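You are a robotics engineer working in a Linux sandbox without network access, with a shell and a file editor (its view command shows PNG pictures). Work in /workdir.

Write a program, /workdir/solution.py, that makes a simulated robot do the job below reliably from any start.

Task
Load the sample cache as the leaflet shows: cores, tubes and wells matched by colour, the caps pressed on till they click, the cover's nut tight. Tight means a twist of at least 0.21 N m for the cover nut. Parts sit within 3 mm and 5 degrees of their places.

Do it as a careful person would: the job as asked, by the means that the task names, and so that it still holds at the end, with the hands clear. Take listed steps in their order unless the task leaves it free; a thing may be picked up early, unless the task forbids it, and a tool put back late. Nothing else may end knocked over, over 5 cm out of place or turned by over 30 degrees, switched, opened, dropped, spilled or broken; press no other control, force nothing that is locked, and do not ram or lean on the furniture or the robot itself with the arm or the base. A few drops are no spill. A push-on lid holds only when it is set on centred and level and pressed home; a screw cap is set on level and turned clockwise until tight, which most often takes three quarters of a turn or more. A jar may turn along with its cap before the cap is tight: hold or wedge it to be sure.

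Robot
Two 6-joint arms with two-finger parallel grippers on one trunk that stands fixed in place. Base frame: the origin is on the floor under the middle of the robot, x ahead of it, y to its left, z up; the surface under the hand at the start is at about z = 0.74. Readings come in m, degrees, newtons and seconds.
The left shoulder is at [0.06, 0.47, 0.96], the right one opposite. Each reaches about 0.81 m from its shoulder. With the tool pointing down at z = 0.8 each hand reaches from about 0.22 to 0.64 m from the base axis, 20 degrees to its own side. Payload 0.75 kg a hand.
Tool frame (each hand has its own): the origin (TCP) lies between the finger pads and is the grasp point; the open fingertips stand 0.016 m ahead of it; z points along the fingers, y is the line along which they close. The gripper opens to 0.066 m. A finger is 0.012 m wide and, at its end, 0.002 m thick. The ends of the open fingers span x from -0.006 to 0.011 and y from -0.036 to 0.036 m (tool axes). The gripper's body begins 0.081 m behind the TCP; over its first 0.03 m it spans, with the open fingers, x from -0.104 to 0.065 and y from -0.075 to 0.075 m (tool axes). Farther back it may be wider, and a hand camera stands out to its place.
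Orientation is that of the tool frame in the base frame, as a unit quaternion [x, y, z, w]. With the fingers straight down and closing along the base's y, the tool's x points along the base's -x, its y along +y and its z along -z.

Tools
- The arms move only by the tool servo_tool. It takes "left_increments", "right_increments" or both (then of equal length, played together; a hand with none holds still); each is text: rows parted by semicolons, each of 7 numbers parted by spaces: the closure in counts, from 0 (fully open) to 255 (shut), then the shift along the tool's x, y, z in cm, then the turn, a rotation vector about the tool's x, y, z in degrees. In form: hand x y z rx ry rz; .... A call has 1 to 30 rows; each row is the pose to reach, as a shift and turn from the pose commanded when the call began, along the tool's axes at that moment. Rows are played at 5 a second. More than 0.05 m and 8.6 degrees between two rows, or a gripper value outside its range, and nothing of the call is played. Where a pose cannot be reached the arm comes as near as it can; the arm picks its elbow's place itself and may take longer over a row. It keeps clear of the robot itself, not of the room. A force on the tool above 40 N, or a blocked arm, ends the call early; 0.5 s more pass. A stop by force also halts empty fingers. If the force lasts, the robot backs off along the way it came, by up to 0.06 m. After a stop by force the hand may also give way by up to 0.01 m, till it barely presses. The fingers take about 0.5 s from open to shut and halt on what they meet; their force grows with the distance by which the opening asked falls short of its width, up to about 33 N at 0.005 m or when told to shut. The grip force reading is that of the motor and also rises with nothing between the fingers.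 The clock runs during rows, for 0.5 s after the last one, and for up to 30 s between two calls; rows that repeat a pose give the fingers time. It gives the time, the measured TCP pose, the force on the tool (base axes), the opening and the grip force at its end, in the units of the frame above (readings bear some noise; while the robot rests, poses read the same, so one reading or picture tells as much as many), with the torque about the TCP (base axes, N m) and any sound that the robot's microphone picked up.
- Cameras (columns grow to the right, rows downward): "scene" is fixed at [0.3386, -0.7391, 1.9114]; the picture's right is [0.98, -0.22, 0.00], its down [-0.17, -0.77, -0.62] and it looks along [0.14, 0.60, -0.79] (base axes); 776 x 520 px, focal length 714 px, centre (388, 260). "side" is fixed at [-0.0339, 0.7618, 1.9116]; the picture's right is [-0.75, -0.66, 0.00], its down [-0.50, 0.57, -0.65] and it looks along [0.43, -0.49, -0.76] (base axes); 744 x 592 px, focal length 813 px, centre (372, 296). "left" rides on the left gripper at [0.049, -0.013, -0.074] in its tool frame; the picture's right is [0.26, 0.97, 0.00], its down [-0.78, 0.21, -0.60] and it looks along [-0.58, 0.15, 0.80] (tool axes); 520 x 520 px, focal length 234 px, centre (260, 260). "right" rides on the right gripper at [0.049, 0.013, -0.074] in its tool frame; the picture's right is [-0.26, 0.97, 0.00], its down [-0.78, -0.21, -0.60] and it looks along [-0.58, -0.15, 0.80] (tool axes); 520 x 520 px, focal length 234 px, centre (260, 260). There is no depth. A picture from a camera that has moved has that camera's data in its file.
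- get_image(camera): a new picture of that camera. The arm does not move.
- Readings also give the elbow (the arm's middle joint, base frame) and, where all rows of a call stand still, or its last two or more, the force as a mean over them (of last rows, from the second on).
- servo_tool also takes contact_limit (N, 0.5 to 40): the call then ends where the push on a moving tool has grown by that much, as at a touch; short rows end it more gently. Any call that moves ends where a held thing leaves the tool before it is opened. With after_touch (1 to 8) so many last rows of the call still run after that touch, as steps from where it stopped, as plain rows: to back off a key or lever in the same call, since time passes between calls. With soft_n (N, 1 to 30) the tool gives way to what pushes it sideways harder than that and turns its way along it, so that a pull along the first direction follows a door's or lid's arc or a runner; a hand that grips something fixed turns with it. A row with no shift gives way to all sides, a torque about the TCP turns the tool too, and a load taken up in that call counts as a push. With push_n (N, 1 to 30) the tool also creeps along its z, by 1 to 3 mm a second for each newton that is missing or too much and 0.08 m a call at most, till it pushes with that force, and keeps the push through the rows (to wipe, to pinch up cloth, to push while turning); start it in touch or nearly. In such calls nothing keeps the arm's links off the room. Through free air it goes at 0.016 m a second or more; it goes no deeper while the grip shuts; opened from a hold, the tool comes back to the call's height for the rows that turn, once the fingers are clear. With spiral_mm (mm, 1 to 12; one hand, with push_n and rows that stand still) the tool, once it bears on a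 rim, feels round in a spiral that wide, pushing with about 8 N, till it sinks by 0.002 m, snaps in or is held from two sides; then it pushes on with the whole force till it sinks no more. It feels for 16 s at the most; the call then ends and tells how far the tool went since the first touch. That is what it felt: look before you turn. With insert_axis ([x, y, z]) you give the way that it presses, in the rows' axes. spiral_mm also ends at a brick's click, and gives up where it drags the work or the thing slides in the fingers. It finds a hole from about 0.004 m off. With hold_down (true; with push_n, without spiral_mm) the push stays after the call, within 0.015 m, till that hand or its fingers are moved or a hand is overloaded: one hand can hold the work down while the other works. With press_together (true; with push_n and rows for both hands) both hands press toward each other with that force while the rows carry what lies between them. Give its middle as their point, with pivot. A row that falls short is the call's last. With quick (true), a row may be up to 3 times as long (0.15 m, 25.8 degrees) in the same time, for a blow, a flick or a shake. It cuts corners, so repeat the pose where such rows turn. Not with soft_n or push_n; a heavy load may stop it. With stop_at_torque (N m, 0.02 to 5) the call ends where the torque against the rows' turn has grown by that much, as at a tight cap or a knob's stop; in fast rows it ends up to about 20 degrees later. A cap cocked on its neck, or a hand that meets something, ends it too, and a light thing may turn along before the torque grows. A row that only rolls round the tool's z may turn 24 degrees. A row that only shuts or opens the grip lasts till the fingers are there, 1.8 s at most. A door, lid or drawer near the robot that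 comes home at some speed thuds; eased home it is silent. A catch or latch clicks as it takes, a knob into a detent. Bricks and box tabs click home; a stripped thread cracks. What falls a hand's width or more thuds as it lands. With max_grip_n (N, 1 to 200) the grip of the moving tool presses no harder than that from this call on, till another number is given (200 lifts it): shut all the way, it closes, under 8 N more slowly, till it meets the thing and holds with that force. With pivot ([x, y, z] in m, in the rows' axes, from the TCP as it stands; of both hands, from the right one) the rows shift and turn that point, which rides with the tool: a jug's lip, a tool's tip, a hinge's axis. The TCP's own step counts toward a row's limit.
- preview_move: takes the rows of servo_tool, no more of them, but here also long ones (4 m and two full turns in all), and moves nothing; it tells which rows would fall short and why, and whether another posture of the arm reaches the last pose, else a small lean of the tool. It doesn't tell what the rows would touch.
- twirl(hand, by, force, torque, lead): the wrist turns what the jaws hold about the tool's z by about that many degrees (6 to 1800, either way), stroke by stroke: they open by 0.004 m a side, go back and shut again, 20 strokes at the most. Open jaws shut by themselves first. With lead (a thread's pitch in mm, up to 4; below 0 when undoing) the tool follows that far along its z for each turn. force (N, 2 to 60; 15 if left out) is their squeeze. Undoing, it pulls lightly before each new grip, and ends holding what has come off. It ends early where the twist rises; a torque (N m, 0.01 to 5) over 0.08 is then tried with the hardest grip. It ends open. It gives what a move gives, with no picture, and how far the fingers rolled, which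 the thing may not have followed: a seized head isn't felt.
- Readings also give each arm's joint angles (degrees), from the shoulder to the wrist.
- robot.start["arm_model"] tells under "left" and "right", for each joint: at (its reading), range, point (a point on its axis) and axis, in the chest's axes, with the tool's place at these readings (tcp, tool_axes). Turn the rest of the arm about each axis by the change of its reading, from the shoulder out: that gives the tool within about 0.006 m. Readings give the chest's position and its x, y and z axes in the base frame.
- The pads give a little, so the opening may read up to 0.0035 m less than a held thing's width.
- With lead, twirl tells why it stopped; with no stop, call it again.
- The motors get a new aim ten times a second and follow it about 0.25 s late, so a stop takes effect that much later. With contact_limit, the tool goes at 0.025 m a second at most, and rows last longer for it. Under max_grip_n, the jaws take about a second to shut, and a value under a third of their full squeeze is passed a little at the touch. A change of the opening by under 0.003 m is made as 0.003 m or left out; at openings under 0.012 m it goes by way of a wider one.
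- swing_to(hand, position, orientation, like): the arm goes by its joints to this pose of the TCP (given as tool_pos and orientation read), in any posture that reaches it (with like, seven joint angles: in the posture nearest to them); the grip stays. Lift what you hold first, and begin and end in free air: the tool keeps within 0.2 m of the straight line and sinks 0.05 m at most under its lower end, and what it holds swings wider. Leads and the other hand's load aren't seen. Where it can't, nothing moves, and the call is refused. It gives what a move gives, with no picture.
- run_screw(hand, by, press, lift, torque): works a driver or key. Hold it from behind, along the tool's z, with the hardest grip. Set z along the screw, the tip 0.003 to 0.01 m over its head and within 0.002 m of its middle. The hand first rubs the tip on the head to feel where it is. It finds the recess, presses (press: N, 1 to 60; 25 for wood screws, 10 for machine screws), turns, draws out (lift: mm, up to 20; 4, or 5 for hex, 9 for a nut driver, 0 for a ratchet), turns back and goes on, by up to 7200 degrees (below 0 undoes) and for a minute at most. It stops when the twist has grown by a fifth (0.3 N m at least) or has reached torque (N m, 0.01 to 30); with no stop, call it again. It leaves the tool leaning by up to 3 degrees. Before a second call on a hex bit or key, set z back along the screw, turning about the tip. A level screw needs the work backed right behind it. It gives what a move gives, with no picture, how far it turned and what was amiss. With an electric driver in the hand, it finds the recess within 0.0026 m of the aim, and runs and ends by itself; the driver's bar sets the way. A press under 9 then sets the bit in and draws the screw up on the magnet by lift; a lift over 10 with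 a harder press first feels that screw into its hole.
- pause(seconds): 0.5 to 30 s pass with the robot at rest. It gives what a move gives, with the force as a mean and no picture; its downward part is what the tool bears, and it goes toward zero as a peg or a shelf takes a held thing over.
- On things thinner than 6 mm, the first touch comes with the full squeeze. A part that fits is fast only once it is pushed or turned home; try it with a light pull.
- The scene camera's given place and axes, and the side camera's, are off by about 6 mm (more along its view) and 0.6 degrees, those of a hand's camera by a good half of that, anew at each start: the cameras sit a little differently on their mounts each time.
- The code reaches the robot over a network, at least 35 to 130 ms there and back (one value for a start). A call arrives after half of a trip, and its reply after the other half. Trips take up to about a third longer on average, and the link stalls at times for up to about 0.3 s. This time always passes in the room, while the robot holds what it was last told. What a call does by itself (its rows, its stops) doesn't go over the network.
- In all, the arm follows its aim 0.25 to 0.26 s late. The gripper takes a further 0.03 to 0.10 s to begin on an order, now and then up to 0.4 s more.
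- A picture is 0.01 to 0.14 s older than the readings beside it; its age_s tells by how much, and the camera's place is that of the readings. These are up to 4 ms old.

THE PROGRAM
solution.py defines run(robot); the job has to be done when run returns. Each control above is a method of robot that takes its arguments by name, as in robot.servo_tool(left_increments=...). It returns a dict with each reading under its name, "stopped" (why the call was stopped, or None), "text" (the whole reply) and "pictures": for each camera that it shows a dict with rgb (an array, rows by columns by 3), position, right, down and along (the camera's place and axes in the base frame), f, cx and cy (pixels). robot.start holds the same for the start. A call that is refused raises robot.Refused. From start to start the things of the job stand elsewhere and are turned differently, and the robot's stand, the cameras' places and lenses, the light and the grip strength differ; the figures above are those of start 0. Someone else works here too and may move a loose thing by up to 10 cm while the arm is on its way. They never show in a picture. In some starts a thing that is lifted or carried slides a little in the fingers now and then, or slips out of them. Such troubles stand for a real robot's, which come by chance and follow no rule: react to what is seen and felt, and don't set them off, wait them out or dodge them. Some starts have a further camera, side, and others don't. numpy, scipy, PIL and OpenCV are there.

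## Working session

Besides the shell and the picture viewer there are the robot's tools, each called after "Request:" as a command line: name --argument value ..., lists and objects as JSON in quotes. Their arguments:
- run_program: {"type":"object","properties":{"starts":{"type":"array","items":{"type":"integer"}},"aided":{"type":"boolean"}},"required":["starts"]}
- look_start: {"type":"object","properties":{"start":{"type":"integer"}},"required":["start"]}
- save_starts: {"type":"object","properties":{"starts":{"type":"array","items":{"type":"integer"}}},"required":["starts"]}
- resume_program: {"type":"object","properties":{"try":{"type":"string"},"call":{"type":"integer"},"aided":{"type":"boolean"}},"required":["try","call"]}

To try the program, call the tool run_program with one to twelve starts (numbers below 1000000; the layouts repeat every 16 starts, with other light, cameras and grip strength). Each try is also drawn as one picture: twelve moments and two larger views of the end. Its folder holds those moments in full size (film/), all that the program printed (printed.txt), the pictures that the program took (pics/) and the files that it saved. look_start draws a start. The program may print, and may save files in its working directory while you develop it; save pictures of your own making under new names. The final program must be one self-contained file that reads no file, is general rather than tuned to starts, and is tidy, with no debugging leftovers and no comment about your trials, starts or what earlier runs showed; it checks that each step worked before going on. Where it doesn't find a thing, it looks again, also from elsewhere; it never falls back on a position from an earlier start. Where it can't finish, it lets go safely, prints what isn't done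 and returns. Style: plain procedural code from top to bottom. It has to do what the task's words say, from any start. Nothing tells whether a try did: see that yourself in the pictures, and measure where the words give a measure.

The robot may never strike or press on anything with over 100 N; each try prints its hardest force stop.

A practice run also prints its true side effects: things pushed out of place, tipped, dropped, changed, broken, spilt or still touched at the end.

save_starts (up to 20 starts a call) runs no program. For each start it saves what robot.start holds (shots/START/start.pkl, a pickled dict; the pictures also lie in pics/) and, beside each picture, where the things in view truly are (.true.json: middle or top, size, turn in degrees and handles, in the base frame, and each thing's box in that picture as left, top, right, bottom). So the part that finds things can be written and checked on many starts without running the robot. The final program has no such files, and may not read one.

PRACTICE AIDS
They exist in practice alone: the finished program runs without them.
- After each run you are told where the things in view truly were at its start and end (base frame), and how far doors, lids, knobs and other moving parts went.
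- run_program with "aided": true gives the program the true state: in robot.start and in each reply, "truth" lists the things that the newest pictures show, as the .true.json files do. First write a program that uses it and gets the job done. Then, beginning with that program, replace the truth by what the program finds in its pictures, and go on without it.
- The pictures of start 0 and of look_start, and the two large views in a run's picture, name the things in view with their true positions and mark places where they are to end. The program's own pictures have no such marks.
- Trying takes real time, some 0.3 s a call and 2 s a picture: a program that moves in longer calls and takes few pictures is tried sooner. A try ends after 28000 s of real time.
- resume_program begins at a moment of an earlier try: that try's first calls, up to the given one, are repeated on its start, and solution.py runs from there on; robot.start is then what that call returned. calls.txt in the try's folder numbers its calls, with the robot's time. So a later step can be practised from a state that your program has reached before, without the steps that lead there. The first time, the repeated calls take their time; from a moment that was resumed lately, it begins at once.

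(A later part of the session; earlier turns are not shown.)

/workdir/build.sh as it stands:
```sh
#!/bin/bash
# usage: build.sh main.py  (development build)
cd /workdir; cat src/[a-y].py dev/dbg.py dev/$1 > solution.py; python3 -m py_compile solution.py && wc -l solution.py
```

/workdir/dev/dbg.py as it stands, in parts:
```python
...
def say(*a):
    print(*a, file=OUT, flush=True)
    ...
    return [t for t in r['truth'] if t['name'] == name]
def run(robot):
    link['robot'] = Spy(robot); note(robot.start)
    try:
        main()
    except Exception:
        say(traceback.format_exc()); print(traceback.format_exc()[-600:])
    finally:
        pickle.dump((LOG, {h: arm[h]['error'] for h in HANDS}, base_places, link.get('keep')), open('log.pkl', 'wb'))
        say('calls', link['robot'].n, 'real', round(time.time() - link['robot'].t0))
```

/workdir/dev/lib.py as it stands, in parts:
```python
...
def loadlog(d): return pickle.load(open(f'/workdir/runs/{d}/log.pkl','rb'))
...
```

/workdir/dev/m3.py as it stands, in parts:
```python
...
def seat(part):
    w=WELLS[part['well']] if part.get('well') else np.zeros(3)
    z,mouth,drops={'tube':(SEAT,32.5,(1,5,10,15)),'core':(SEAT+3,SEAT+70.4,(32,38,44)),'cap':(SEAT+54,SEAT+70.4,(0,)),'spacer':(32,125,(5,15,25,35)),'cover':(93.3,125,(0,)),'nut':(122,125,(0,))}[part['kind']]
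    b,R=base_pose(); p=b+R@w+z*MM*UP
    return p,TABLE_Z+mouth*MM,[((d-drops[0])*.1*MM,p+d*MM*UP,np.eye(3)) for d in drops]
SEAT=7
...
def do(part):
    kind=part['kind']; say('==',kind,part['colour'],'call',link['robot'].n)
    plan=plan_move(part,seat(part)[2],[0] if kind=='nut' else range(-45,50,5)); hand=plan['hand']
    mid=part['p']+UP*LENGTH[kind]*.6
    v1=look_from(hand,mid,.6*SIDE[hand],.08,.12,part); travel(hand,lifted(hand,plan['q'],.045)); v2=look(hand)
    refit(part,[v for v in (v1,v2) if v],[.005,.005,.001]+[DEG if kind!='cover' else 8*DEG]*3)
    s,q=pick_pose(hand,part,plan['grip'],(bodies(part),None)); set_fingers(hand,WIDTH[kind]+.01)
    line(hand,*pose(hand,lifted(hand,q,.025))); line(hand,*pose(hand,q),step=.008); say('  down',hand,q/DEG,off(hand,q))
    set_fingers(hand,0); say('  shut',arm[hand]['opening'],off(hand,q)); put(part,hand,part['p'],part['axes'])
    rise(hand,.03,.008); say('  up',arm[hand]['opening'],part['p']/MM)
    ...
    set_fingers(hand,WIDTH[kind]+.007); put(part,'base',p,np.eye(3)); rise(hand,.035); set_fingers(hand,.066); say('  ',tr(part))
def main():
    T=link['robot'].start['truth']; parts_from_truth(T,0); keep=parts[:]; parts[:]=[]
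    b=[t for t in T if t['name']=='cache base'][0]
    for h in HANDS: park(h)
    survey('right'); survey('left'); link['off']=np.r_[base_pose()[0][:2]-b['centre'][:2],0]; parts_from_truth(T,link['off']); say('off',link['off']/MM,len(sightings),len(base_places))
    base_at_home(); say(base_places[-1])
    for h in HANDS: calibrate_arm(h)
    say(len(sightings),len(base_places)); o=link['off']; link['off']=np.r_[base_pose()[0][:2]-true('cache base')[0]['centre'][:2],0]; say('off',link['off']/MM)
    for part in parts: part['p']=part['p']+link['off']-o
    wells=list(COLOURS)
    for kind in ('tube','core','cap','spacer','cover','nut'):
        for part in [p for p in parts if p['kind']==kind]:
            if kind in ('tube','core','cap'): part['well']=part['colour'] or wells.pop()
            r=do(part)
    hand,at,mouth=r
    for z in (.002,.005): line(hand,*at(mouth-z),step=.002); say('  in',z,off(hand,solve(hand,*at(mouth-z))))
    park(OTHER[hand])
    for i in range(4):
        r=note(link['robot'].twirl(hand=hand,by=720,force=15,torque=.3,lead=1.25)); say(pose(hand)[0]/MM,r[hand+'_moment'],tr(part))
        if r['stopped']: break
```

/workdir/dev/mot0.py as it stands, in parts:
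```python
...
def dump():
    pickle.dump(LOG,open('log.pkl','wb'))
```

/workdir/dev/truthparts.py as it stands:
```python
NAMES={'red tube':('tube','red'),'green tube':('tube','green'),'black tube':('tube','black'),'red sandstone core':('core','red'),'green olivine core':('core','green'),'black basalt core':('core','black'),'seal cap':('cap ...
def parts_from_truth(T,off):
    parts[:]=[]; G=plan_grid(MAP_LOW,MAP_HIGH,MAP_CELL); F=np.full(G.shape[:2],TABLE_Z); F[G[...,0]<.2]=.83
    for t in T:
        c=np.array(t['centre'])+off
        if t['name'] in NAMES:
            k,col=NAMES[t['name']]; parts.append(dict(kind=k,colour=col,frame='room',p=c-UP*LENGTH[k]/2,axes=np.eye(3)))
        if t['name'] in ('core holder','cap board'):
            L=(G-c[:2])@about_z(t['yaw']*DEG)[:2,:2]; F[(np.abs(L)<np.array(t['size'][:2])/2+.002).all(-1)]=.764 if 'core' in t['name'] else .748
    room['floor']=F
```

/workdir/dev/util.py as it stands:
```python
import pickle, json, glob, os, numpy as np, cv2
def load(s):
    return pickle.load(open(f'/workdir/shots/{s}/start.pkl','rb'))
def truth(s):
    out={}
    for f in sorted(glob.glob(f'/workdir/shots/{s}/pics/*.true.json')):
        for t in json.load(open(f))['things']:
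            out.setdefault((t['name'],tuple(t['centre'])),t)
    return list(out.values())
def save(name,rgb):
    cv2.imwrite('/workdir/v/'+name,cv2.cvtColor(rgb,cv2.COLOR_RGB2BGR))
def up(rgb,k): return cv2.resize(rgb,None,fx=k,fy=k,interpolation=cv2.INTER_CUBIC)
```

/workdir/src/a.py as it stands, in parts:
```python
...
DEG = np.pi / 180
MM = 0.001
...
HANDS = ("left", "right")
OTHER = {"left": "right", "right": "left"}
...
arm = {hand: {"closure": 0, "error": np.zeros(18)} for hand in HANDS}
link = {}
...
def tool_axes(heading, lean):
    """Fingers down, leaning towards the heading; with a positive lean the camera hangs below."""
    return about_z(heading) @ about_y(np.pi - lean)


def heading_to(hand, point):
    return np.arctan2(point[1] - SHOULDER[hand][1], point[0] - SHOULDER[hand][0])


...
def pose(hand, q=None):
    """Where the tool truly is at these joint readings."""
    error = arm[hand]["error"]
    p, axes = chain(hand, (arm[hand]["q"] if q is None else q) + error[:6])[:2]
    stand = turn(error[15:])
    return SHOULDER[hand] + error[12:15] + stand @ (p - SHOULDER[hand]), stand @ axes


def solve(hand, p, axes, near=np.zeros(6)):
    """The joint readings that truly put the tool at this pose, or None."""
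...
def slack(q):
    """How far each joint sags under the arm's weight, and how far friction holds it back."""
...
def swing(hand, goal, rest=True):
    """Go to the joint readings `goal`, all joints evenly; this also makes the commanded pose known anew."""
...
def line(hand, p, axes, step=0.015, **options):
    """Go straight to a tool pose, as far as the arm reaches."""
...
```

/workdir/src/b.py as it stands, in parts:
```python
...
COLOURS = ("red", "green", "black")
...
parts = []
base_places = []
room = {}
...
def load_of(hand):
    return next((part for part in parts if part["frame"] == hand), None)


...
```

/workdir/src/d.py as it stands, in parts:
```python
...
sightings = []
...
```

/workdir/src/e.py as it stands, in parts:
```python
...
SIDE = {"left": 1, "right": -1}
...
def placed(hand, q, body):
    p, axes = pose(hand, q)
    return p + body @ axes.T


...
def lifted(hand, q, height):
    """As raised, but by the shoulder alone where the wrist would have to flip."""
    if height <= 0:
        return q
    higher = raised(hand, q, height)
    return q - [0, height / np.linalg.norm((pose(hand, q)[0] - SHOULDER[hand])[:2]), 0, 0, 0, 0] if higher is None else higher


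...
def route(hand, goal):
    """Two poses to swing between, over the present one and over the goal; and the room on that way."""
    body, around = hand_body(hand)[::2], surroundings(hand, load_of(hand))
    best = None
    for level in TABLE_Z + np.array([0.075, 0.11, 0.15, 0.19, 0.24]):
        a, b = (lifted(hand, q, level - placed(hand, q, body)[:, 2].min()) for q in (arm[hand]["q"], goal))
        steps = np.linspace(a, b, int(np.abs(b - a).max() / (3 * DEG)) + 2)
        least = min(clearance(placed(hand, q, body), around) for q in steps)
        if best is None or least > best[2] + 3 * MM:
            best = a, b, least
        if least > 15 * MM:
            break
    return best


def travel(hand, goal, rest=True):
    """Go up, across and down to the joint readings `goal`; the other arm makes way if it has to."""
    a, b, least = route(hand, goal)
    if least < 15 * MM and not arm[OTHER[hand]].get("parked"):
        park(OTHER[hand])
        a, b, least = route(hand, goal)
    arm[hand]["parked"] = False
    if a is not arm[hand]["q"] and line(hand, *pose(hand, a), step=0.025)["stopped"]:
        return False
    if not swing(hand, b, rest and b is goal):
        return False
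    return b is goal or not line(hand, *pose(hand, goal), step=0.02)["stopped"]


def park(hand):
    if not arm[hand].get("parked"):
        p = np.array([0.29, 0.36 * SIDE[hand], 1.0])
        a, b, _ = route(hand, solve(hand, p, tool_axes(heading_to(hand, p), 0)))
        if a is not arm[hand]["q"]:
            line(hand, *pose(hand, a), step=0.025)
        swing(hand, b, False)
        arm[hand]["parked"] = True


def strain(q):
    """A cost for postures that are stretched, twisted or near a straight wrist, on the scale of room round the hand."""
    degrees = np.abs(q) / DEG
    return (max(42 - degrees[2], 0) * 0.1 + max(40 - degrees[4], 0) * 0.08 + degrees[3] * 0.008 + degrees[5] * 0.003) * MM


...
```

```bash
cd /workdir; cut -c1-210 runs/010_start23/out.txt | head -75
```

```text
off [ 1.96 -0.09  0.  ] 9 1
   drag [ 5.6   9.45 -4.1 ] -0.5259758837141025 0.0079 [17.9, -4.4, -8.8]
   drag [-4.66 -0.06 -3.67] -0.3139717692558857 0.0076 [15.3, -3.9, -8.9]
   drag [-1.96  1.73 -3.6 ] -0.30163694326928714 0.0076 [16.0, -4.2, -10.7]
   drag [-0.35  3.1  -3.27] -0.36938965395866846 0.0076 [15.6, -3.1, -10.2]
   drag [-2.72  1.86 -2.73] -0.30412756883934844 0.0076 [14.7, -4.6, -8.1]
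   drag [-4.69 -0.31 -2.87] -0.06804230941215843 0.0076 [13.8, -5.1, -9.1]
   drag [-5.57 -3.03 -2.58] 0.3277008343002009 0.0076 [11.6, -2.5, -8.0]
   drag [-1.85 -0.5  -2.48] 0.4703844948189603 0.0076 [12.5, -4.5, -7.9]
   drag [ 2.37  1.04 -2.49] 0.3846507674615221 0.0076 [11.6, -2.2, -9.9]
   drag [ 2.22  0.93 -1.96] 0.24175509163629116 0.0076 [13.1, -4.5, -8.5]
   drag [-2.13  0.58 -2.  ] 0.3751551657639101 0.0076 [12.7, -4.3, -9.4]
   drag [ 2.72  3.86 -1.72] 0.1341402455877122 0.0076 [12.2, -3.9, -8.4]
[0.3 0.  2.5]
25 3
off [4.77 2.27 0.  ]
== tube black call 120
  refit [-0.78  1.44  0.62] [ 0.02 -0.44] 319 0.59
  down left [-15.71  46.47  65.19   1.76  59.57   2.13] off [-1.14 -0.27 -1.4 ] [-0.03  0.29 -0.09] F [-4.3, 0.4, 1.0]
  shut 0.018 off [-0.73 -0.45 -1.58] [-0.06  0.06 -0.08] F [0.1, 0.3, 4.9]
  up 0.018 [ 8.75  0.75 65.1 ]
  sw -88 [ 89.02  46.74  57.51 -38.5   87.59 110.74]
  base True False [-0.19  0.29 -0.01]
  refit [ 0.69 -0.96  1.26] [ 8.31 -4.48] 128 0.86
   truth [ 2.04 -0.12 -1.95] tilt 10 z [0.931, 1.005] base [ 0.23 -0.21] -67.0
  mouth off [4.81 4.58 1.72] [ 0.55 -0.04  0.34] F [-1.8, 8.5, 1.7]
  in off [6.83 1.77 8.89] [-0.55 -0.62  0.99] F [-0.8, 3.8, 13.0]
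  end 2 off [ 9.73 -1.49 18.26] [-1.83 -1.32  0.72] F [-0.5, 4.4, 19.3]
   truth [-29.91  -0.06   0.8 ] tilt 91 z [0.77, 0.796] base [ 0.23 -0.21] -67.0
== tube red call 151
  refit [-2.    1.06  0.67] [ 0.86 -0.21] 263 0.67
  down left [-25.15  45.47  67.     1.69  59.49  -1.26] off [-2.24 -0.04 -0.11] [0.03 0.03 0.01] F [-0.6, -0.2, 1.6]
  shut 0.018 off [-2.44  0.15 -0.61] [0.05 0.15 0.  ] F [-5.6, 1.9, 2.3]
  up 0.018 [ 7.08  0.85 66.33]
  sw -39 [ 92.17  13.53 113.65 -50.04  47.96  96.53]
  base True True [ 0.38 -0.24  0.05]
  refit [-0.55  2.39  0.17] [-0.43 -2.11] 192 0.77
   truth [-0.68  0.01  0.21] tilt 2 z [0.791, 0.862] base [-0.19  0.09] -67.0
  mouth off [-4.23 -2.34 -1.5 ] [0.14 0.16 0.03] F [-0.2, -1.0, 3.1]
  in off [-3.34 -3.37  4.78] [-0.73 -0.05 -0.27] F [-1.3, -0.3, 7.9]
  end 1 off [-1.08 -1.78  1.87] [-0.36 -0.17 -0.18] F [-1.4, 0.7, 4.7]
   truth [-32.1  36.2  -7.2] tilt 0 z [0.74, 0.81] base [-0.19  0.09] -67.0
== tube green call 178
  refit [-1.81  0.94  0.69] [0.62 0.01] 262 0.59
  down left [-30.14  49.79  58.67   1.4   63.14  -0.75] off [-0.78  0.39 -0.75] [ 0.11  0.15 -0.06] F [0.1, -0.9, 3.5]
  shut 0.0184 off [ 0.34  0.04 -1.53] [ 0.02 -0.3  -0.25] F [1.4, -1.9, 5.8]
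  up 0.018 [ 9.92 -0.39 64.96]
  sw -61 [ 93.66  23.42  99.47 -43.73  66.2  112.99]
  base True True [-0.35  0.14 -0.07]
  refit [ 0.56 -2.27 -0.44] [-0.14  0.65] 181 0.66
   truth [-0.38  0.03 -0.32] tilt 1 z [0.782, 0.852] base [ 0.14 -0.07] -67.0
  mouth off [-0.49  0.35 -1.11] [ 0.32  0.03 -0.18] F [-3.5, 7.0, 0.0]
  in off [-0.62  0.41 -0.07] [-0.16 -0.01 -0.12] F [0.9, 0.0, 1.4]
  end 1 off [-0.02  0.34  0.66] [-0.14 -0.03  0.02] F [1.0, -1.1, 4.2]
   truth [-0.77  0.69  0.8 ] tilt 0 z [0.748, 0.818] base [ 0.14 -0.07] -67.0
== core black call 205
  refit [-0.87  0.81 -0.2 ] [ 0.15 -0.  ] 131 0.82
  down left [-27.23  34.92  89.41   0.39  46.9    5.23] off [-1.67  0.66  0.35] [0.03 0.17 0.09] F [0.5, -0.3, 1.5]
  shut 0.0108 off [-1.88  0.57  0.04] [ 0.14  0.01 -0.26] F [-0.6, 0.6, 3.7]
  up 0.0108 [ 6.04  0.4  57.68]
  sw -72 [ 89.02  39.59  61.72 -38.88  88.06 106.4 ]
  base True True [-0.01 -0.18 -0.04]
  refit [-0.02 -0.95  0.71] [-0.33  1.56] 88 0.91
   truth [-0.43  0.81 -0.7 ] tilt 1 z [0.828, 0.886] base [0.14 0.24] -67.0
  mouth off [-0.66  0.71  0.01] [ 0.25 -0.14  0.1 ] F [-4.1, 6.8, -0.8]
  in off [ 0.31  0.68 -1.37] [-0.05  0.02  0.06] F [0.6, -0.7, 1.9]
  end 39 off [-1.57  0.68 -2.32] [ 0.25  0.34 -0.2 ] F [0.8, -2.1, 1.7]
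   truth [-2.02  1.42 -2.  ] tilt 0 z [0.748, 0.806] base [0.14 0.24] -67.0
== core red call 232
  refit [-0.99  0.35 -0.68] [0.11 0.06] 131 0.8
  down left [-32.56  38.63  82.45  -0.24  50.15   8.28] off [ 0.35 -0.29 -0.48] [-0.04  0.29 -0.16] F [1.0, -0.4, 1.8]
  shut 0.0104 off [ 0.73 -0.66 -0.89] [ 0.06 -0.09 -0.02] F [1.9, -0.9, 6.4]
  up 0.0104 [ 8.84 -0.06 56.24]
  sw -46 [ 94.38  14.51 103.39 -44.64  59.66  95.09]
  base True False [-0.48  0.05 -0.09]
```

```bash
cd /workdir; cat > dev/lg.py <<'E'
exec(open('/workdir/dev/lib.py').read())
L,err,bp,keep=loadlog(sys.argv[1]); a,b=int(sys.argv[2]),int(sys.argv[3]); np.set_printoptions(precision=1)
for h in HANDS: arm[h]['error']=err[h]
for i,(n,name,kw,r,st) in enumerate(L):
    if not a<=n<=b: continue
    h=kw.get('hand') or ('left' if 'left_increments' in kw else 'right' if 'right_increments' in kw else None)
    if h is None:
        if name!='pause': print(n,name,kw)
        continue
    nx=L[min(i+1,len(L)-1)][4][h]; rows=len(kw.get(h+'_increments','').split(';'))
    print(n,name[:5],h[0],rows,'t%.0f'%r['time'],'p',pose(h,nx['q'])[0]*1000,'q',nx['q']/DEG,'lag',(nx['aim']+slack(nx['q'])[0]-nx['q'])/DEG,r['stopped'] or '')
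E
python3 dev/lg.py 010_start4 262 299; echo; python3 dev/lg.py 010_start23 130 170; tail -5 runs/010_start4/calls.txt | cut -c1-400
```

```text
262 servo l 2 t292 p [507.8 298.1 850.3] q [-21.5  26.4  94.8   1.2  48.1  -2.2] lag [ 0.1  0.6 -0.2  0.2 -0.2 -0.4] 
263 servo l 3 t294 p [505.5 299.9 830.5] q [-21.4  27.9  96.6   1.1  44.6  -1. ] lag [ 0.2  0.9  0.1 -0.1  0.   0.3] 
264 servo l 5 t295 p [505.4 300.4 805.7] q [-21.4  30.7  97.6   1.2  40.9  -1. ] lag [0.2 0.9 0.1 0.1 0.1 0.4] 
265 servo l 2 t296 p [505.2 301.1 805. ] q [-21.4  30.7  97.6   1.5  41.   -1.1] lag [ 0.2  0.9  0.1 -0.2 -0.   0.5] 
266 servo l 5 t298 p [504.8 300.9 834.1] q [-21.4  27.5  96.6   1.3  45.2  -0.7] lag [-0.  -0.8 -0.5  0.2  0.4 -0.4] 
267 swing r 1 t300 p [ 289.7 -359.4  999.8] q [ 23.7 -18.4 120.6   4.3  78.8  -1.8] lag [-0.4 -0.3  0.3  0.3 -0.  -0.4] 
268 servo l 4 t302 p [505.  302.  906.5] q [-21.4  20.9  91.8   1.7  56.7  -1.1] lag [ 0.1 -0.7 -0.7 -0.2  0.3  0. ] 
269 swing l 1 t303 p [267.   19.1 906.5] q [-65.7  24.3  86.   -0.2  58.6   5.6] lag [ 0.1  0.9 -0.7  0.2  0.3 -0.1] 
270 servo l 3 t304 p [269.9  19.4 885.7] q [-65.5  25.9  87.6   0.   55.2   5.3] lag [ 0.1  0.8  0.3  0.2 -0.  -0. ] 
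271 servo l 3 t306 p [269.8  20.4 906.7] q [-65.4  24.4  85.8  -0.   58.8   5.5] lag [-0.1 -0.8 -0.5  0.3 -0.  -0.5] 
272 swing l 1 t307 p [290.4 360.4 999.8] q [-26.1 -18.9 121.1   1.6  76.8  -1.9] lag [ 0.2 -0.6  0.5 -0.   0.1  0.1] 
273 swing r 1 t310 p [138.3 -43.  932.3] q [ 92.3  12.8 105.5 -35.3  60.1  93.6] lag [ 0.1  0.7 -0.6 -0.4 -0.1  0.3] 
275 get_image {'camera': 'right'}
276 get_image {'camera': 'left'}
277 get_image {'camera': 'scene'}
278 servo l 30 t318 p [281.2 221.8 949.4] q [-49.8  -3.4 115.6   2.7  63.7 -26.3] lag [-0.2  0.5 -0.5  0.1 -0.2 -0.1] 
279 servo l 30 t324 p [273.   81.6 899.4] q [-63.8  18.2  96.9   5.7  58.5 -41.8] lag [-0.2  0.6 -0.2  0.1 -0.3 -0.2] 
280 servo l 15 t328 p [268.8  17.  876.5] q [-68.1  29.3  83.5   6.9  60.1 -46.6] lag [-0.3  0.6 -0.1  0.4 -0.2 -0.3] 
281 servo l 4 t329 p [268.3  17.  865.4] q [-68.2  30.   84.7   7.2  57.9 -46.9] lag [-0.2  0.8  0.3  0.3 -0.  -0.2] 
282 servo l 4 t331 p [268.5  17.2 844.5] q [-68.2  31.8  86.    7.5  54.8 -47.3] lag [-0.2  0.9  0.2  0.1 -0.  -0.3] 
283 servo l 2 t332 p [268.1  17.3 843.1] q [-68.3  32.   85.9   7.7  54.8 -47.6] lag [-0.1  0.7  0.3 -0.  -0.1  0.1] 
284 servo l 4 t333 p [267.3  17.  877.5] q [-68.4  29.1  83.6   7.2  60.1 -46.7] lag [ 0.2 -0.9 -0.3 -0.   0.1 -0.1] 
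285 servo l 2 t334 p [268.1  16.8 879.7] q [-68.2  28.9  83.6   7.   60.1 -46.8] lag [ 0.  -0.7 -0.3  0.2  0.1  0. ] 
286 get_image {'camera': 'scene'}
287 swing r 1 t337 p [ 514.8 -105.7  832.9] q [38.9 49.8 55.  -1.9 69.2 36.7] lag [-0.1  1.  -0.5  0.2 -0.2 -0.2] 
288 servo r 2 t338 p [ 516.  -104.1  817.7] q [38.8 51.  55.6 -1.7 67.  36.8] lag [ 0.2  0.9  0.6 -0.3 -0.4  0.2] 
289 get_image {'camera': 'right'}
290 servo r 3 t340 p [ 515.1 -103.6  834. ] q [38.9 49.7 54.8 -1.4 68.9 36.3] lag [-0.  -0.8 -0.6 -0.1  0.2  0.1] 
291 swing r 1 t341 p [531.9 -91.  833. ] q [37.4 54.  46.8  2.9 70.7  8. ] lag [-0.1  1.1 -0.7 -0.   0.2 -0.1] 
292 servo r 2 t342 p [531.6 -92.  811. ] q [37.4 55.6 48.   2.7 68.2  8. ] lag [ 0.2  0.8  0.2 -0.2 -0.2  0.2] 
293 get_image {'camera': 'right'}
294 servo r 2 t343 p [531.7 -92.3 810.7] q [37.4 55.6 48.   2.6 68.3  8.1] lag [ 0.2  0.7  0.2 -0.1 -0.3  0.2] 
295 servo r 3 t344 p [532.  -88.9 793. ] q [37.5 56.9 49.1  3.2 65.1  5.7] lag [ 0.1  0.7  0.6 -0.  -0.4 -0.1] 
296 servo r 4 t346 p [532.4 -89.5 768.9] q [37.5 58.9 49.9  2.9 62.1  6.1] lag [ 0.   1.   0.3 -0.1 -0.2 -0. ] 
297 servo r 2 t347 p [532.3 -90.3 767.8] q [37.5 59.  49.8  2.7 62.2  6. ] lag [ 0.   0.9  0.4  0.1 -0.3  0. ] 
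298 servo r 6 t349 p [532.4 -90.5 798.4] q [37.5 56.1 49.5  2.8 65.3  5.8] lag [ 0.  -0.8 -0.7  0.2  0.5 -0. ] 
299 servo r 3 t350 p [532.4 -90.5 798.4] q [37.5 56.1 49.5  2.8 65.3  5.8] lag [ 0.  -0.8 -0.7  0.2  0.5 -0. ] 

130 servo l 2 t150 p [611.2 324.1 814.1] q [-15.7  46.5  65.4   1.7  59.3   2.2] lag [-0.1  0.9  0.2 -0.1  0.   0.1] 
131 servo l 5 t152 p [611.1 323.9 843.8] q [-15.7  44.1  63.9   1.6  63.2   2.3] lag [ 0.  -0.9 -0.5  0.1  0.3 -0.1] 
132 swing r 1 t154 p [ 289.  -359.5  999.7] q [ 28.  -18.4 121.   -5.   79.4   3.1] lag [-0.3 -0.5  0.4  0.2  0.1  0.2] 
133 servo l 4 t156 p [612.9 323.1 914.4] q [-15.7  40.9  56.    1.5  74.5   2.3] lag [ 0.  -1.6  0.5  0.2 -0.3 -0.1] 
134 swing l 1 t157 p [334.2  19.3 914.2] q [-56.1  34.8  66.8  -7.5  75.4  64.2] lag [ 0.4 -0.9  0.2 -0.3  0.2  0.5] 
135 servo l 6 t159 p [337.1  21.9 848.5] q [-55.7  38.7  72.9  -8.2  65.4  66.2] lag [ 0.2  1.  -0.1 -0.3 -0.   0.1] 
136 servo l 4 t161 p [337.1  23.  879.6] q [-55.7  36.2  71.   -7.7  69.6  65.2] lag [-0.  -0.7 -0.9  0.   0.6  0. ] 
137 swing l 1 t163 p [290.5 361.4 999.6] q [-26.5 -18.  120.5   2.   78.8  -0.7] lag [-0.1 -0.6  0.4 -0.1  0.1 -0.5] 
138 swing r 1 t165 p [192.5  46.3 887.4] q [ 89.   46.8  57.4 -38.5  87.7 110.7] lag [-0.2  1.  -0.5 -0.2  0.1  0.2] 
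140 get_image {'camera': 'right'}
141 get_image {'camera': 'left'}
142 get_image {'camera': 'scene'}
143 servo l 30 t173 p [307.2 229.7 936.5] q [-45.9   0.5 113.8   3.2  63.8 -21. ] lag [-0.2  0.6 -0.5 -0.1 -0.3 -0.2] 
144 servo l 30 t180 p [325.8  95.4 874. ] q [-56.9  23.4  94.1   5.7  57.6 -33.6] lag [-0.2  0.6 -0.3  0.2 -0.2 -0.2] 
145 servo l 18 t184 p [340.1  23.9 841.5] q [-60.6  37.4  76.7   7.7  59.9 -38.3] lag [-0.7  1.  -0.3 -0.1 -0.5 -0.4] 
146 servo l 5 t186 p [342.2  21.1 838.7] q [-60.6  37.5  77.1   7.9  58.2 -39.2] lag [-0.7  1.7  0.6 -0.5 -0.5  0.3] 
147 servo l 5 t187 p [345.1  17.9 832. ] q [-60.5  38.   77.7   8.   55.5 -39.1] lag [-0.9  2.7  0.6 -0.5 -0.   0.3] 
148 servo l 2 t188 p [346.6  18.5 830.1] q [-60.3  38.3  77.6   7.7  55.5 -39.6] lag [-1.1  2.4  0.8 -0.2  0.   0.8] 
149 servo l 5 t190 p [348.1  20.6 866.6] q [-59.9  35.1  75.9   7.1  60.3 -38.5] lag [-0.2 -0.5 -0.7  0.2  0.3 -0.3] 
150 servo l 2 t191 p [348.5  20.4 868. ] q [-59.9  35.1  75.5   7.2  60.7 -38.5] lag [-0.2 -0.5 -0.4  0.1 -0.2 -0.3] 
151 get_image {'camera': 'scene'}
152 swing l 1 t193 p [538.7 245.6 877.8] q [-28.3  34.3  75.    8.5  63.8 -41.4] lag [-0.3 -0.8 -0.1  0.1  0.3 -0.1] 
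154 get_image {'camera': 'left'}
155 swing l 1 t196 p [575.1 238.1 860. ] q [-24.8  42.   64.7   0.7  64.7   5.8] lag [ 0.2  0.7  0.  -0.3 -0.2  0.2] 
157 get_image {'camera': 'left'}
158 servo l 2 t198 p [575.7 237.3 859.1] q [-24.8  42.   64.8   0.3  64.2   5.9] lag [ 0.1  0.6 -0.1  0.1  0.2 -0. ] 
159 servo l 3 t199 p [570.9 238.2 840.6] q [-25.4  43.1  66.4   2.1  62.7  -1.7] lag [ 0.2  1.3 -0.2 -0.2 -0.2  0.3] 
160 servo l 5 t201 p [571.6 238.8 815.6] q [-25.3  45.1  67.8   1.7  59.2  -1.4] lag [ 0.2  1.3 -0.3 -0.2  0.1  0.3] 
161 servo l 2 t202 p [571.4 239.  815.1] q [-25.2  45.1  67.7   1.7  59.2  -1.4] lag [ 0.2  1.2 -0.3 -0.2  0.   0.3] 
162 servo l 5 t204 p [570.2 239.5 843.5] q [-25.2  42.6  66.8   1.6  62.7  -1.2] lag [-0.  -0.8 -1.   0.1  0.7 -0.2] 
163 swing r 1 t206 p [ 290.2 -360.   999.7] q [ 28.  -18.2 120.8  -5.2  79.4   3.4] lag [-0.3 -0.7  0.6  0.4 -0.4 -0.4] 
164 servo l 6 t208 p [571.  241.4 956.9] q [-24.9  37.4  54.    1.5  80.5  -1. ] lag [-0.2 -0.7 -0.8  0.2  0.4 -0.4] 
165 swing l 1 t210 p [272.4  28.4 956. ] q [-64.9  21.3  81.    1.4  68.9  -0.5] lag [ 0.1 -0.7  0.3  0.2 -0.2 -0.1] 
166 servo l 8 t212 p [276.6  26.6 857.9] q [-64.8  27.9  90.2   1.7  52.   -1. ] lag [ 0.1  1.4  0.7 -0.1 -0.2  0.1] 
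167 swing r 1 t214 p [156.9 -53.6 948.3] q [ 92.3   8.4 109.1 -44.1  55.5  87.9] lag [ 0.1  0.7 -0.4 -0.3 -0.4  0.2] 
168 servo r 4 t216 p [157.8 -53.8 895.2] q [ 92.2  13.5 113.6 -50.   48.   96.5] lag [-0.1  0.8  0.   0.3  0.1 -0.2] 
169 get_image {'camera': 'right'}
170 get_image {'camera': 'left'}
295 344.2 s servo_tool
296 345.6 s servo_tool
297 346.8 s servo_tool
298 348.6 s servo_tool
299 349.8 s servo_tool
```

```bash
cd /workdir; cat > dev/t15.py <<'E'
exec(open('/workdir/dev/lib.py').read())
for d in sys.argv[1:]:
  L,err,bp,keep=loadlog(d)
  for h in HANDS:
   for nm in ('swing_to','servo_tool'):
    X=[]
    for i,(n,name,kw,r,st) in enumerate(L[:-2]):
        hh=kw.get('hand') or ('left' if 'left_increments' in kw else 'right' if 'right_increments' in kw else None)
        if hh!=h or name!=nm or r['stopped']: continue
        k=i+2 if L[i+1][1]=='pause' else i+1
        if nm=='swing_to' and k==i+1: continue
        a=L[k][4][h]; dq=a['q']-st[h]['q']; s,f=slack(a['q'])
        if 60<n<85 and nm=='servo_tool': continue
        X.append(np.r_[dq/DEG,(a['aim']+s-a['q'])/DEG,f/DEG])
    X=np.array(X); o=''
    if len(X)<5: continue
    for j in range(6):
        for sg in (1,-1):
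            m=X[:,j]*sg>.5; e=X[m,6+j]*sg-X[m,12+j]
            o+=' %5.2f±%.2f'%(np.median(e),1.48*np.median(np.abs(e-np.median(e)))) if m.sum()>2 else ' '*11
        o+=' |'
    print(d[4:].ljust(8),h[0],nm[:5],o)
E
python3 dev/t15.py 010_start4 010_start23 009_start17 009_start19 009_start22 009_start25
```

```text
start4   l swing  -0.05±0.07 -0.04±0.06 | -0.01±0.08 -0.12±0.10 | -0.18±0.24 -0.07±0.17 | -0.11±0.15  0.00±0.07 | -0.11±0.18 -0.13±0.21 |  0.02±0.17 -0.09±0.23 |
start4   l servo              1.77±2.55 | -0.00±0.09 -0.04±0.12 | -0.11±0.20  0.12±0.24 | -0.11±0.14 -0.11±0.21 |  0.00±0.25 -0.02±0.22 | -0.26±0.17 -0.12±0.20 |
start4   r swing  -0.02±0.11 -0.02±0.14 |  0.01±0.05 -0.01±0.09 | -0.04±0.11  0.05±0.11 | -0.03±0.20  0.08±0.31 |  0.04±0.12 -0.07±0.09 | -0.09±0.26 -0.04±0.13 |
start4   r servo                        | -0.10±0.16            | -0.03±0.24            |                       |            -0.00±0.11 |                       |
start23  l swing  -0.11±0.14  0.01±0.16 | -0.08±0.12 -0.08±0.11 | -0.11±0.15 -0.11±0.23 |  0.01±0.19 -0.05±0.14 | -0.18±0.27 -0.08±0.21 |  0.10±0.22 -0.00±0.21 |
start23  l servo              0.09±0.17 |  0.04±0.22  0.02±0.25 | -0.13±0.34 -0.04±0.34 | -0.14±0.21 -0.28±0.22 | -0.06±0.32  0.01±0.27 | -0.05±0.41 -0.04±0.20 |
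start23  r swing  -0.06±0.14 -0.06±0.13 | -0.01±0.14 -0.01±0.04 | -0.06±0.12  0.03±0.30 | -0.01±0.11 -0.11±0.22 |  0.03±0.10  0.06±0.14 | -0.01±0.24  0.20±0.19 |
start17  l swing  -0.12±0.20 -0.03±0.14 | -0.01±0.08 -0.00±0.04 | -0.05±0.17  0.09±0.11 |  0.10±0.24 -0.04±0.15 |  0.05±0.14 -0.01±0.20 | -0.04±0.12 -0.03±0.32 |
start17  l servo                        |                       |                       |                       |            -0.60±0.34 |                       |
start17  r swing  -0.10±0.10 -0.09±0.06 | -0.00±0.05 -0.06±0.05 | -0.09±0.07  0.07±0.06 | -0.19±0.17 -0.06±0.29 | -0.03±0.04 -0.14±0.09 |  0.02±0.38 -0.03±0.25 |
start19  l swing  -0.04±0.12 -0.08±0.06 |  0.01±0.07 -0.01±0.06 | -0.06±0.06 -0.03±0.21 | -0.01±0.16 -0.00±0.45 |  0.11±0.14  0.02±0.13 | -0.30±0.43  0.00±0.15 |
start19  l servo                        |                       |                       |                       |            -0.44±0.39 |            -0.53±0.26 |
start19  r swing  -0.11±0.12 -0.07±0.10 | -0.04±0.16 -0.07±0.05 | -0.08±0.18 -0.11±0.29 | -0.03±0.11 -0.04±0.20 | -0.10±0.16 -0.10±0.17 |  0.02±0.29 -0.15±0.11 |
start22  l swing  -0.04±0.09 -0.07±0.13 | -0.06±0.07 -0.00±0.06 | -0.04±0.11 -0.09±0.15 | -0.04±0.05 -0.11±0.34 | -0.22±0.24 -0.06±0.17 | -0.14±0.19 -0.06±0.26 |
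start22  l servo                        |                       |                       |                       |  0.54±0.19            |                       |
start22  r swing  -0.03±0.11 -0.05±0.14 | -0.02±0.10 -0.05±0.08 | -0.05±0.14  0.01±0.17 | -0.07±0.08 -0.05±0.16 |  0.04±0.20 -0.12±0.20 | -0.00±0.24 -0.21±0.09 |
start25  l swing  -0.12±0.13 -0.07±0.03 | -0.03±0.06 -0.02±0.05 | -0.10±0.08  0.05±0.15 |  0.11±0.15  0.07±0.06 | -0.01±0.11 -0.08±0.19 |  0.00±0.34  0.31±0.26 |
start25  l servo                        |                       |                       |                       |                       |                       |
start25  r swing  -0.02±0.08 -0.08±0.08 | -0.02±0.12  0.02±0.06 | -0.05±0.12 -0.04±0.25 | -0.14±0.27  0.12±0.19 | -0.08±0.18 -0.05±0.16 |  0.02±0.21 -0.15±0.15 |
```

```bash
cd /workdir; python3 - <<'E'
e=open('src/e.py').read()
i,j=e.index('def travel('),e.index('def strain(')
e=e[:i]+'''def travel(hand, goal, rest=True):
    """Go up, across and down to the joint readings `goal`; an empty hand that is in the way makes room first."""
    a, b, least = route(hand, goal)
    if least < 15 * MM and load_of(OTHER[hand]) is None and park(OTHER[hand]):
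        a, b, least = route(hand, goal)
    if a is not arm[hand]["q"] and line(hand, *pose(hand, a), step=0.025)["stopped"]:
        return False
    if not swing(hand, b, rest and b is goal):
        return False
    return b is goal or not line(hand, *pose(hand, goal), step=0.02)["stopped"]


def park(hand):
    """Take a hand out of the way; tells whether it had to move."""
    p = np.array([0.29, 0.36 * SIDE[hand], 1.0])
    if np.linalg.norm(pose(hand)[0] - p) < 0.03:
        return False
    a, b, _ = route(hand, solve(hand, p, tool_axes(heading_to(hand, p), 0)))
    if a is not arm[hand]["q"]:
        line(hand, *pose(hand, a), step=0.025)
    swing(hand, b, False)
    return True


'''+e[j:]
e=e.replace('''        a, b = (lifted(hand, q, level - placed(hand, q, body)[:, 2].min()) for q in (arm[hand]["q"], goal))
''','''        rises = ((q, level - placed(hand, q, body)[:, 2].min()) for q in (arm[hand]["q"], goal))
        a, b = (lifted(hand, q, height) if height > 8 * MM else q for q, height in rises)
''')
open('src/e.py','w').write(e)
m=open('dev/m3.py').read()
m=m.replace("SEAT=7","SEAT=8").replace("'core':(SEAT+3,SEAT+70.4,(32,38,44))","'core':(30,SEAT+70.4,(10,14,18,24))").replace("'tube':(SEAT,32.5,(1,5,10,15))","'tube':(SEAT,32.5,(0,5,10,15))").replace("SEAT+54","SEAT+59.3")
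m=m.replace("kind=part['kind']; say('==',kind,part['colour'],'call',link['robot'].n)","kind=part['kind']; say('==',kind,part['colour'],'call',link['robot'].n); checkpoint()")
m=m.replace("def main():\n","def main():\n    if not restore(): first()\n    rest()\ndef first():\n").replace("    wells=list(COLOURS)\n","def rest():\n    wells=[c for c in COLOURS if not any(p['kind']=='cap' and p['frame']=='base' and p['well']==c for p in parts)]\n").replace("if p['kind']==kind]:","if p['kind']==kind and p['frame']=='room']:")
open('dev/m3.py','w').write(m)
g=open('dev/dbg.py').read()
g=g.replace("def run(robot):",'''def checkpoint():
    import os
    os.makedirs('ck',exist_ok=True)
    pickle.dump((arm,parts,base_places,sightings,{k:v for k,v in room.items() if k!='views'},{k:v for k,v in link.items() if k!='robot'}),open('ck/%d.pkl'%link['robot'].n,'wb'))
def restore():
    if link['robot'].start['time']<1: return False
    f=open('/workdir/dev/resume.txt').read().strip(); a,p,b,s,r,l=pickle.load(open(f,'rb'))
    for h in HANDS: arm[h].update(a[h])
    parts[:]=p; base_places[:]=b; sightings[:]=s; room.update(r); link.update(l); link['robot'].n=int(f.split('/')[-1][:-4]); return True
def run(robot):''')
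open('dev/dbg.py','w').write(g)
E
./build.sh m3.py
```

```text
1064 solution.py
```

Request:
run_program --starts '[23,4]' --aided true

```text
start 23: the program ran to its end; ended at 852 s after 478 calls; force stops 0; side effects: none; picture: runs/011_start23/film.png
truly, at the start (base frame, m): cache base middle [0.59, 0.069, 0.803], turned -89.0 degrees; black tube middle [0.61, 0.321, 0.783], turned -156.0 degrees; black basalt core middle [0.506, 0.241, 0.777], turned 85.0 degrees; red tube middle [0.572, 0.235, 0.783], turned 85.0 degrees; red sandstone core middle [0.501, 0.187, 0.777], turned 85.0 degrees; green tube middle [0.567, 0.18, 0.783], turned 85.0 degrees; green olivine core middle [0.511, 0.296, 0.777], turned 85.0 degrees; brass spacer middle [0.628, -0.068, 0.778], turned -116.0 degrees; cache cover middle [0.592, -0.222, 0.756], turned -69.0 degrees; seal cap middle [0.453, -0.027, 0.752], turned 87.0 degrees; seal cap middle [0.503, -0.104, 0.76], turned -176.0 degrees; seal cap middle [0.481, -0.171, 0.76], turned -143.0 degrees; cover nut middle [0.493, -0.245, 0.756], turned 90.0 degrees; core holder middle [0.539, 0.238, 0.752], turned -95.0 degrees; cap board middle [0.558, -0.155, 0.753], turned -90.0 degrees; blue t-shirt middle [0.54, 0.461, 0.769], its own corners (two of the hem, then the upper outer ends) [[0.641, 0.413, 0.742], [0.543, 0.524, 0.741], [0.543, 0.503, 0.76], [0.576, 0.381, 0.741]], the middle of its top edge [0.472, 0.483, 0.745], 21% lying open
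truly, at the end (base frame, m): cache base middle [0.301, 0.002, 0.803], turned -63.0 degrees; black tube middle [0.332, 0.018, 0.783], turned 105.0 degrees; black basalt core middle [0.332, 0.018, 0.799], turned 6.0 degrees; red tube middle [0.271, 0.021, 0.783], turned 46.0 degrees; red sandstone core middle [0.272, 0.021, 0.799], turned 39.0 degrees; green tube middle [0.299, -0.033, 0.783], turned 27.0 degrees; green olivine core middle [0.3, -0.032, 0.799], turned 50.0 degrees; brass spacer middle [0.301, 0.002, 0.802], turned -126.0 degrees; cache cover middle [0.301, 0.002, 0.841], turned -178.0 degrees; seal cap middle [0.332, 0.018, 0.82], turned 42.0 degrees; seal cap middle [0.299, -0.033, 0.82], turned -151.0 degrees; seal cap middle [0.271, 0.021, 0.82], turned -42.0 degrees; cover nut middle [0.301, 0.002, 0.861], turned -83.0 degrees; cap board middle [0.558, -0.155, 0.753], turned -90.0 degrees; core holder middle [0.538, 0.238, 0.752], turned -95.0 degrees; blue t-shirt middle [0.54, 0.461, 0.769], its own corners (two of the hem, then the upper outer ends) [[0.641, 0.413, 0.742], [0.543, 0.524, 0.741], [0.543, 0.503, 0.76], [0.576, 0.381, 0.741]], the middle of its top edge [0.472, 0.483, 0.745], 21% lying open

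start 4: the program ran to its end; ended at 449 s after 388 calls; force stops 0; side effects: none; picture: runs/011_start4/film.png
truly, at the start (base frame, m): cache base middle [0.588, 0.054, 0.803], turned 174.0 degrees; black tube middle [0.576, 0.302, 0.783], turned 92.0 degrees; black basalt core middle [0.512, 0.245, 0.777], turned 92.0 degrees; red tube middle [0.634, 0.306, 0.775], turned -64.0 degrees; red sandstone core middle [0.514, 0.19, 0.777], turned 92.0 degrees; green tube middle [0.58, 0.192, 0.783], turned 92.0 degrees; green olivine core middle [0.51, 0.3, 0.777], turned 92.0 degrees; brass spacer middle [0.666, -0.05, 0.77], turned 150.0 degrees; cache cover middle [0.587, -0.225, 0.756], turned 78.0 degrees; seal cap middle [0.534, -0.087, 0.76], turned -5.0 degrees; seal cap middle [0.487, -0.102, 0.76], turned 103.0 degrees; seal cap middle [0.482, -0.174, 0.76], turned -105.0 degrees; cover nut middle [0.493, -0.245, 0.756], turned 90.0 degrees; core holder middle [0.545, 0.246, 0.752], turned -88.0 degrees; cap board middle [0.558, -0.155, 0.753], turned -90.0 degrees; blue t-shirt middle [0.54, 0.46, 0.769], its own corners (two of the hem, then the upper outer ends) [[0.642, 0.412, 0.742], [0.543, 0.524, 0.741], [0.543, 0.503, 0.76], [0.576, 0.381, 0.741]], the middle of its top edge [0.472, 0.483, 0.745], 21% lying open
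truly, at the end (base frame, m): cache base middle [0.308, 0.004, 0.803], turned -174.0 degrees; black tube middle [0.311, -0.031, 0.783], turned 32.0 degrees; black basalt core middle [0.311, -0.031, 0.799], turned 60.0 degrees; red tube middle [0.336, 0.024, 0.783], turned -157.0 degrees; red sandstone core middle [0.336, 0.025, 0.799], turned 33.0 degrees; green tube middle [0.276, 0.018, 0.783], turned 63.0 degrees; green olivine core middle [0.276, 0.018, 0.799], turned 42.0 degrees; brass spacer middle [0.666, -0.05, 0.77], turned 150.0 degrees; cache cover middle [0.587, -0.225, 0.756], turned 78.0 degrees; seal cap middle [0.311, -0.031, 0.82], turned 15.0 degrees; seal cap middle [0.276, 0.018, 0.82], turned 84.0 degrees; seal cap middle [0.336, 0.024, 0.82], turned -98.0 degrees; cover nut middle [0.493, -0.245, 0.756], turned 90.0 degrees; cap board middle [0.558, -0.155, 0.753], turned -90.0 degrees; core holder middle [0.543, 0.246, 0.752], turned -88.0 degrees
Traceback (most recent call last):
  File "solution.py", line 979, in run
    main()
    ~~~~^^
  File "solution.py", line 1043, in main
    rest()
    ~~~~^^
  File "solution.py", line 1058, in rest
    r=do(part)
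  File "solution.py", line 1008, in do
    plan=plan_move(part,seat(part)[2],[0] if kind=='nut' else range(-45,50,5)); hand=plan['hand']
                                                                                     ~~~~^^^^^^^^
TypeError: 'NoneType' object is not subscriptable
```

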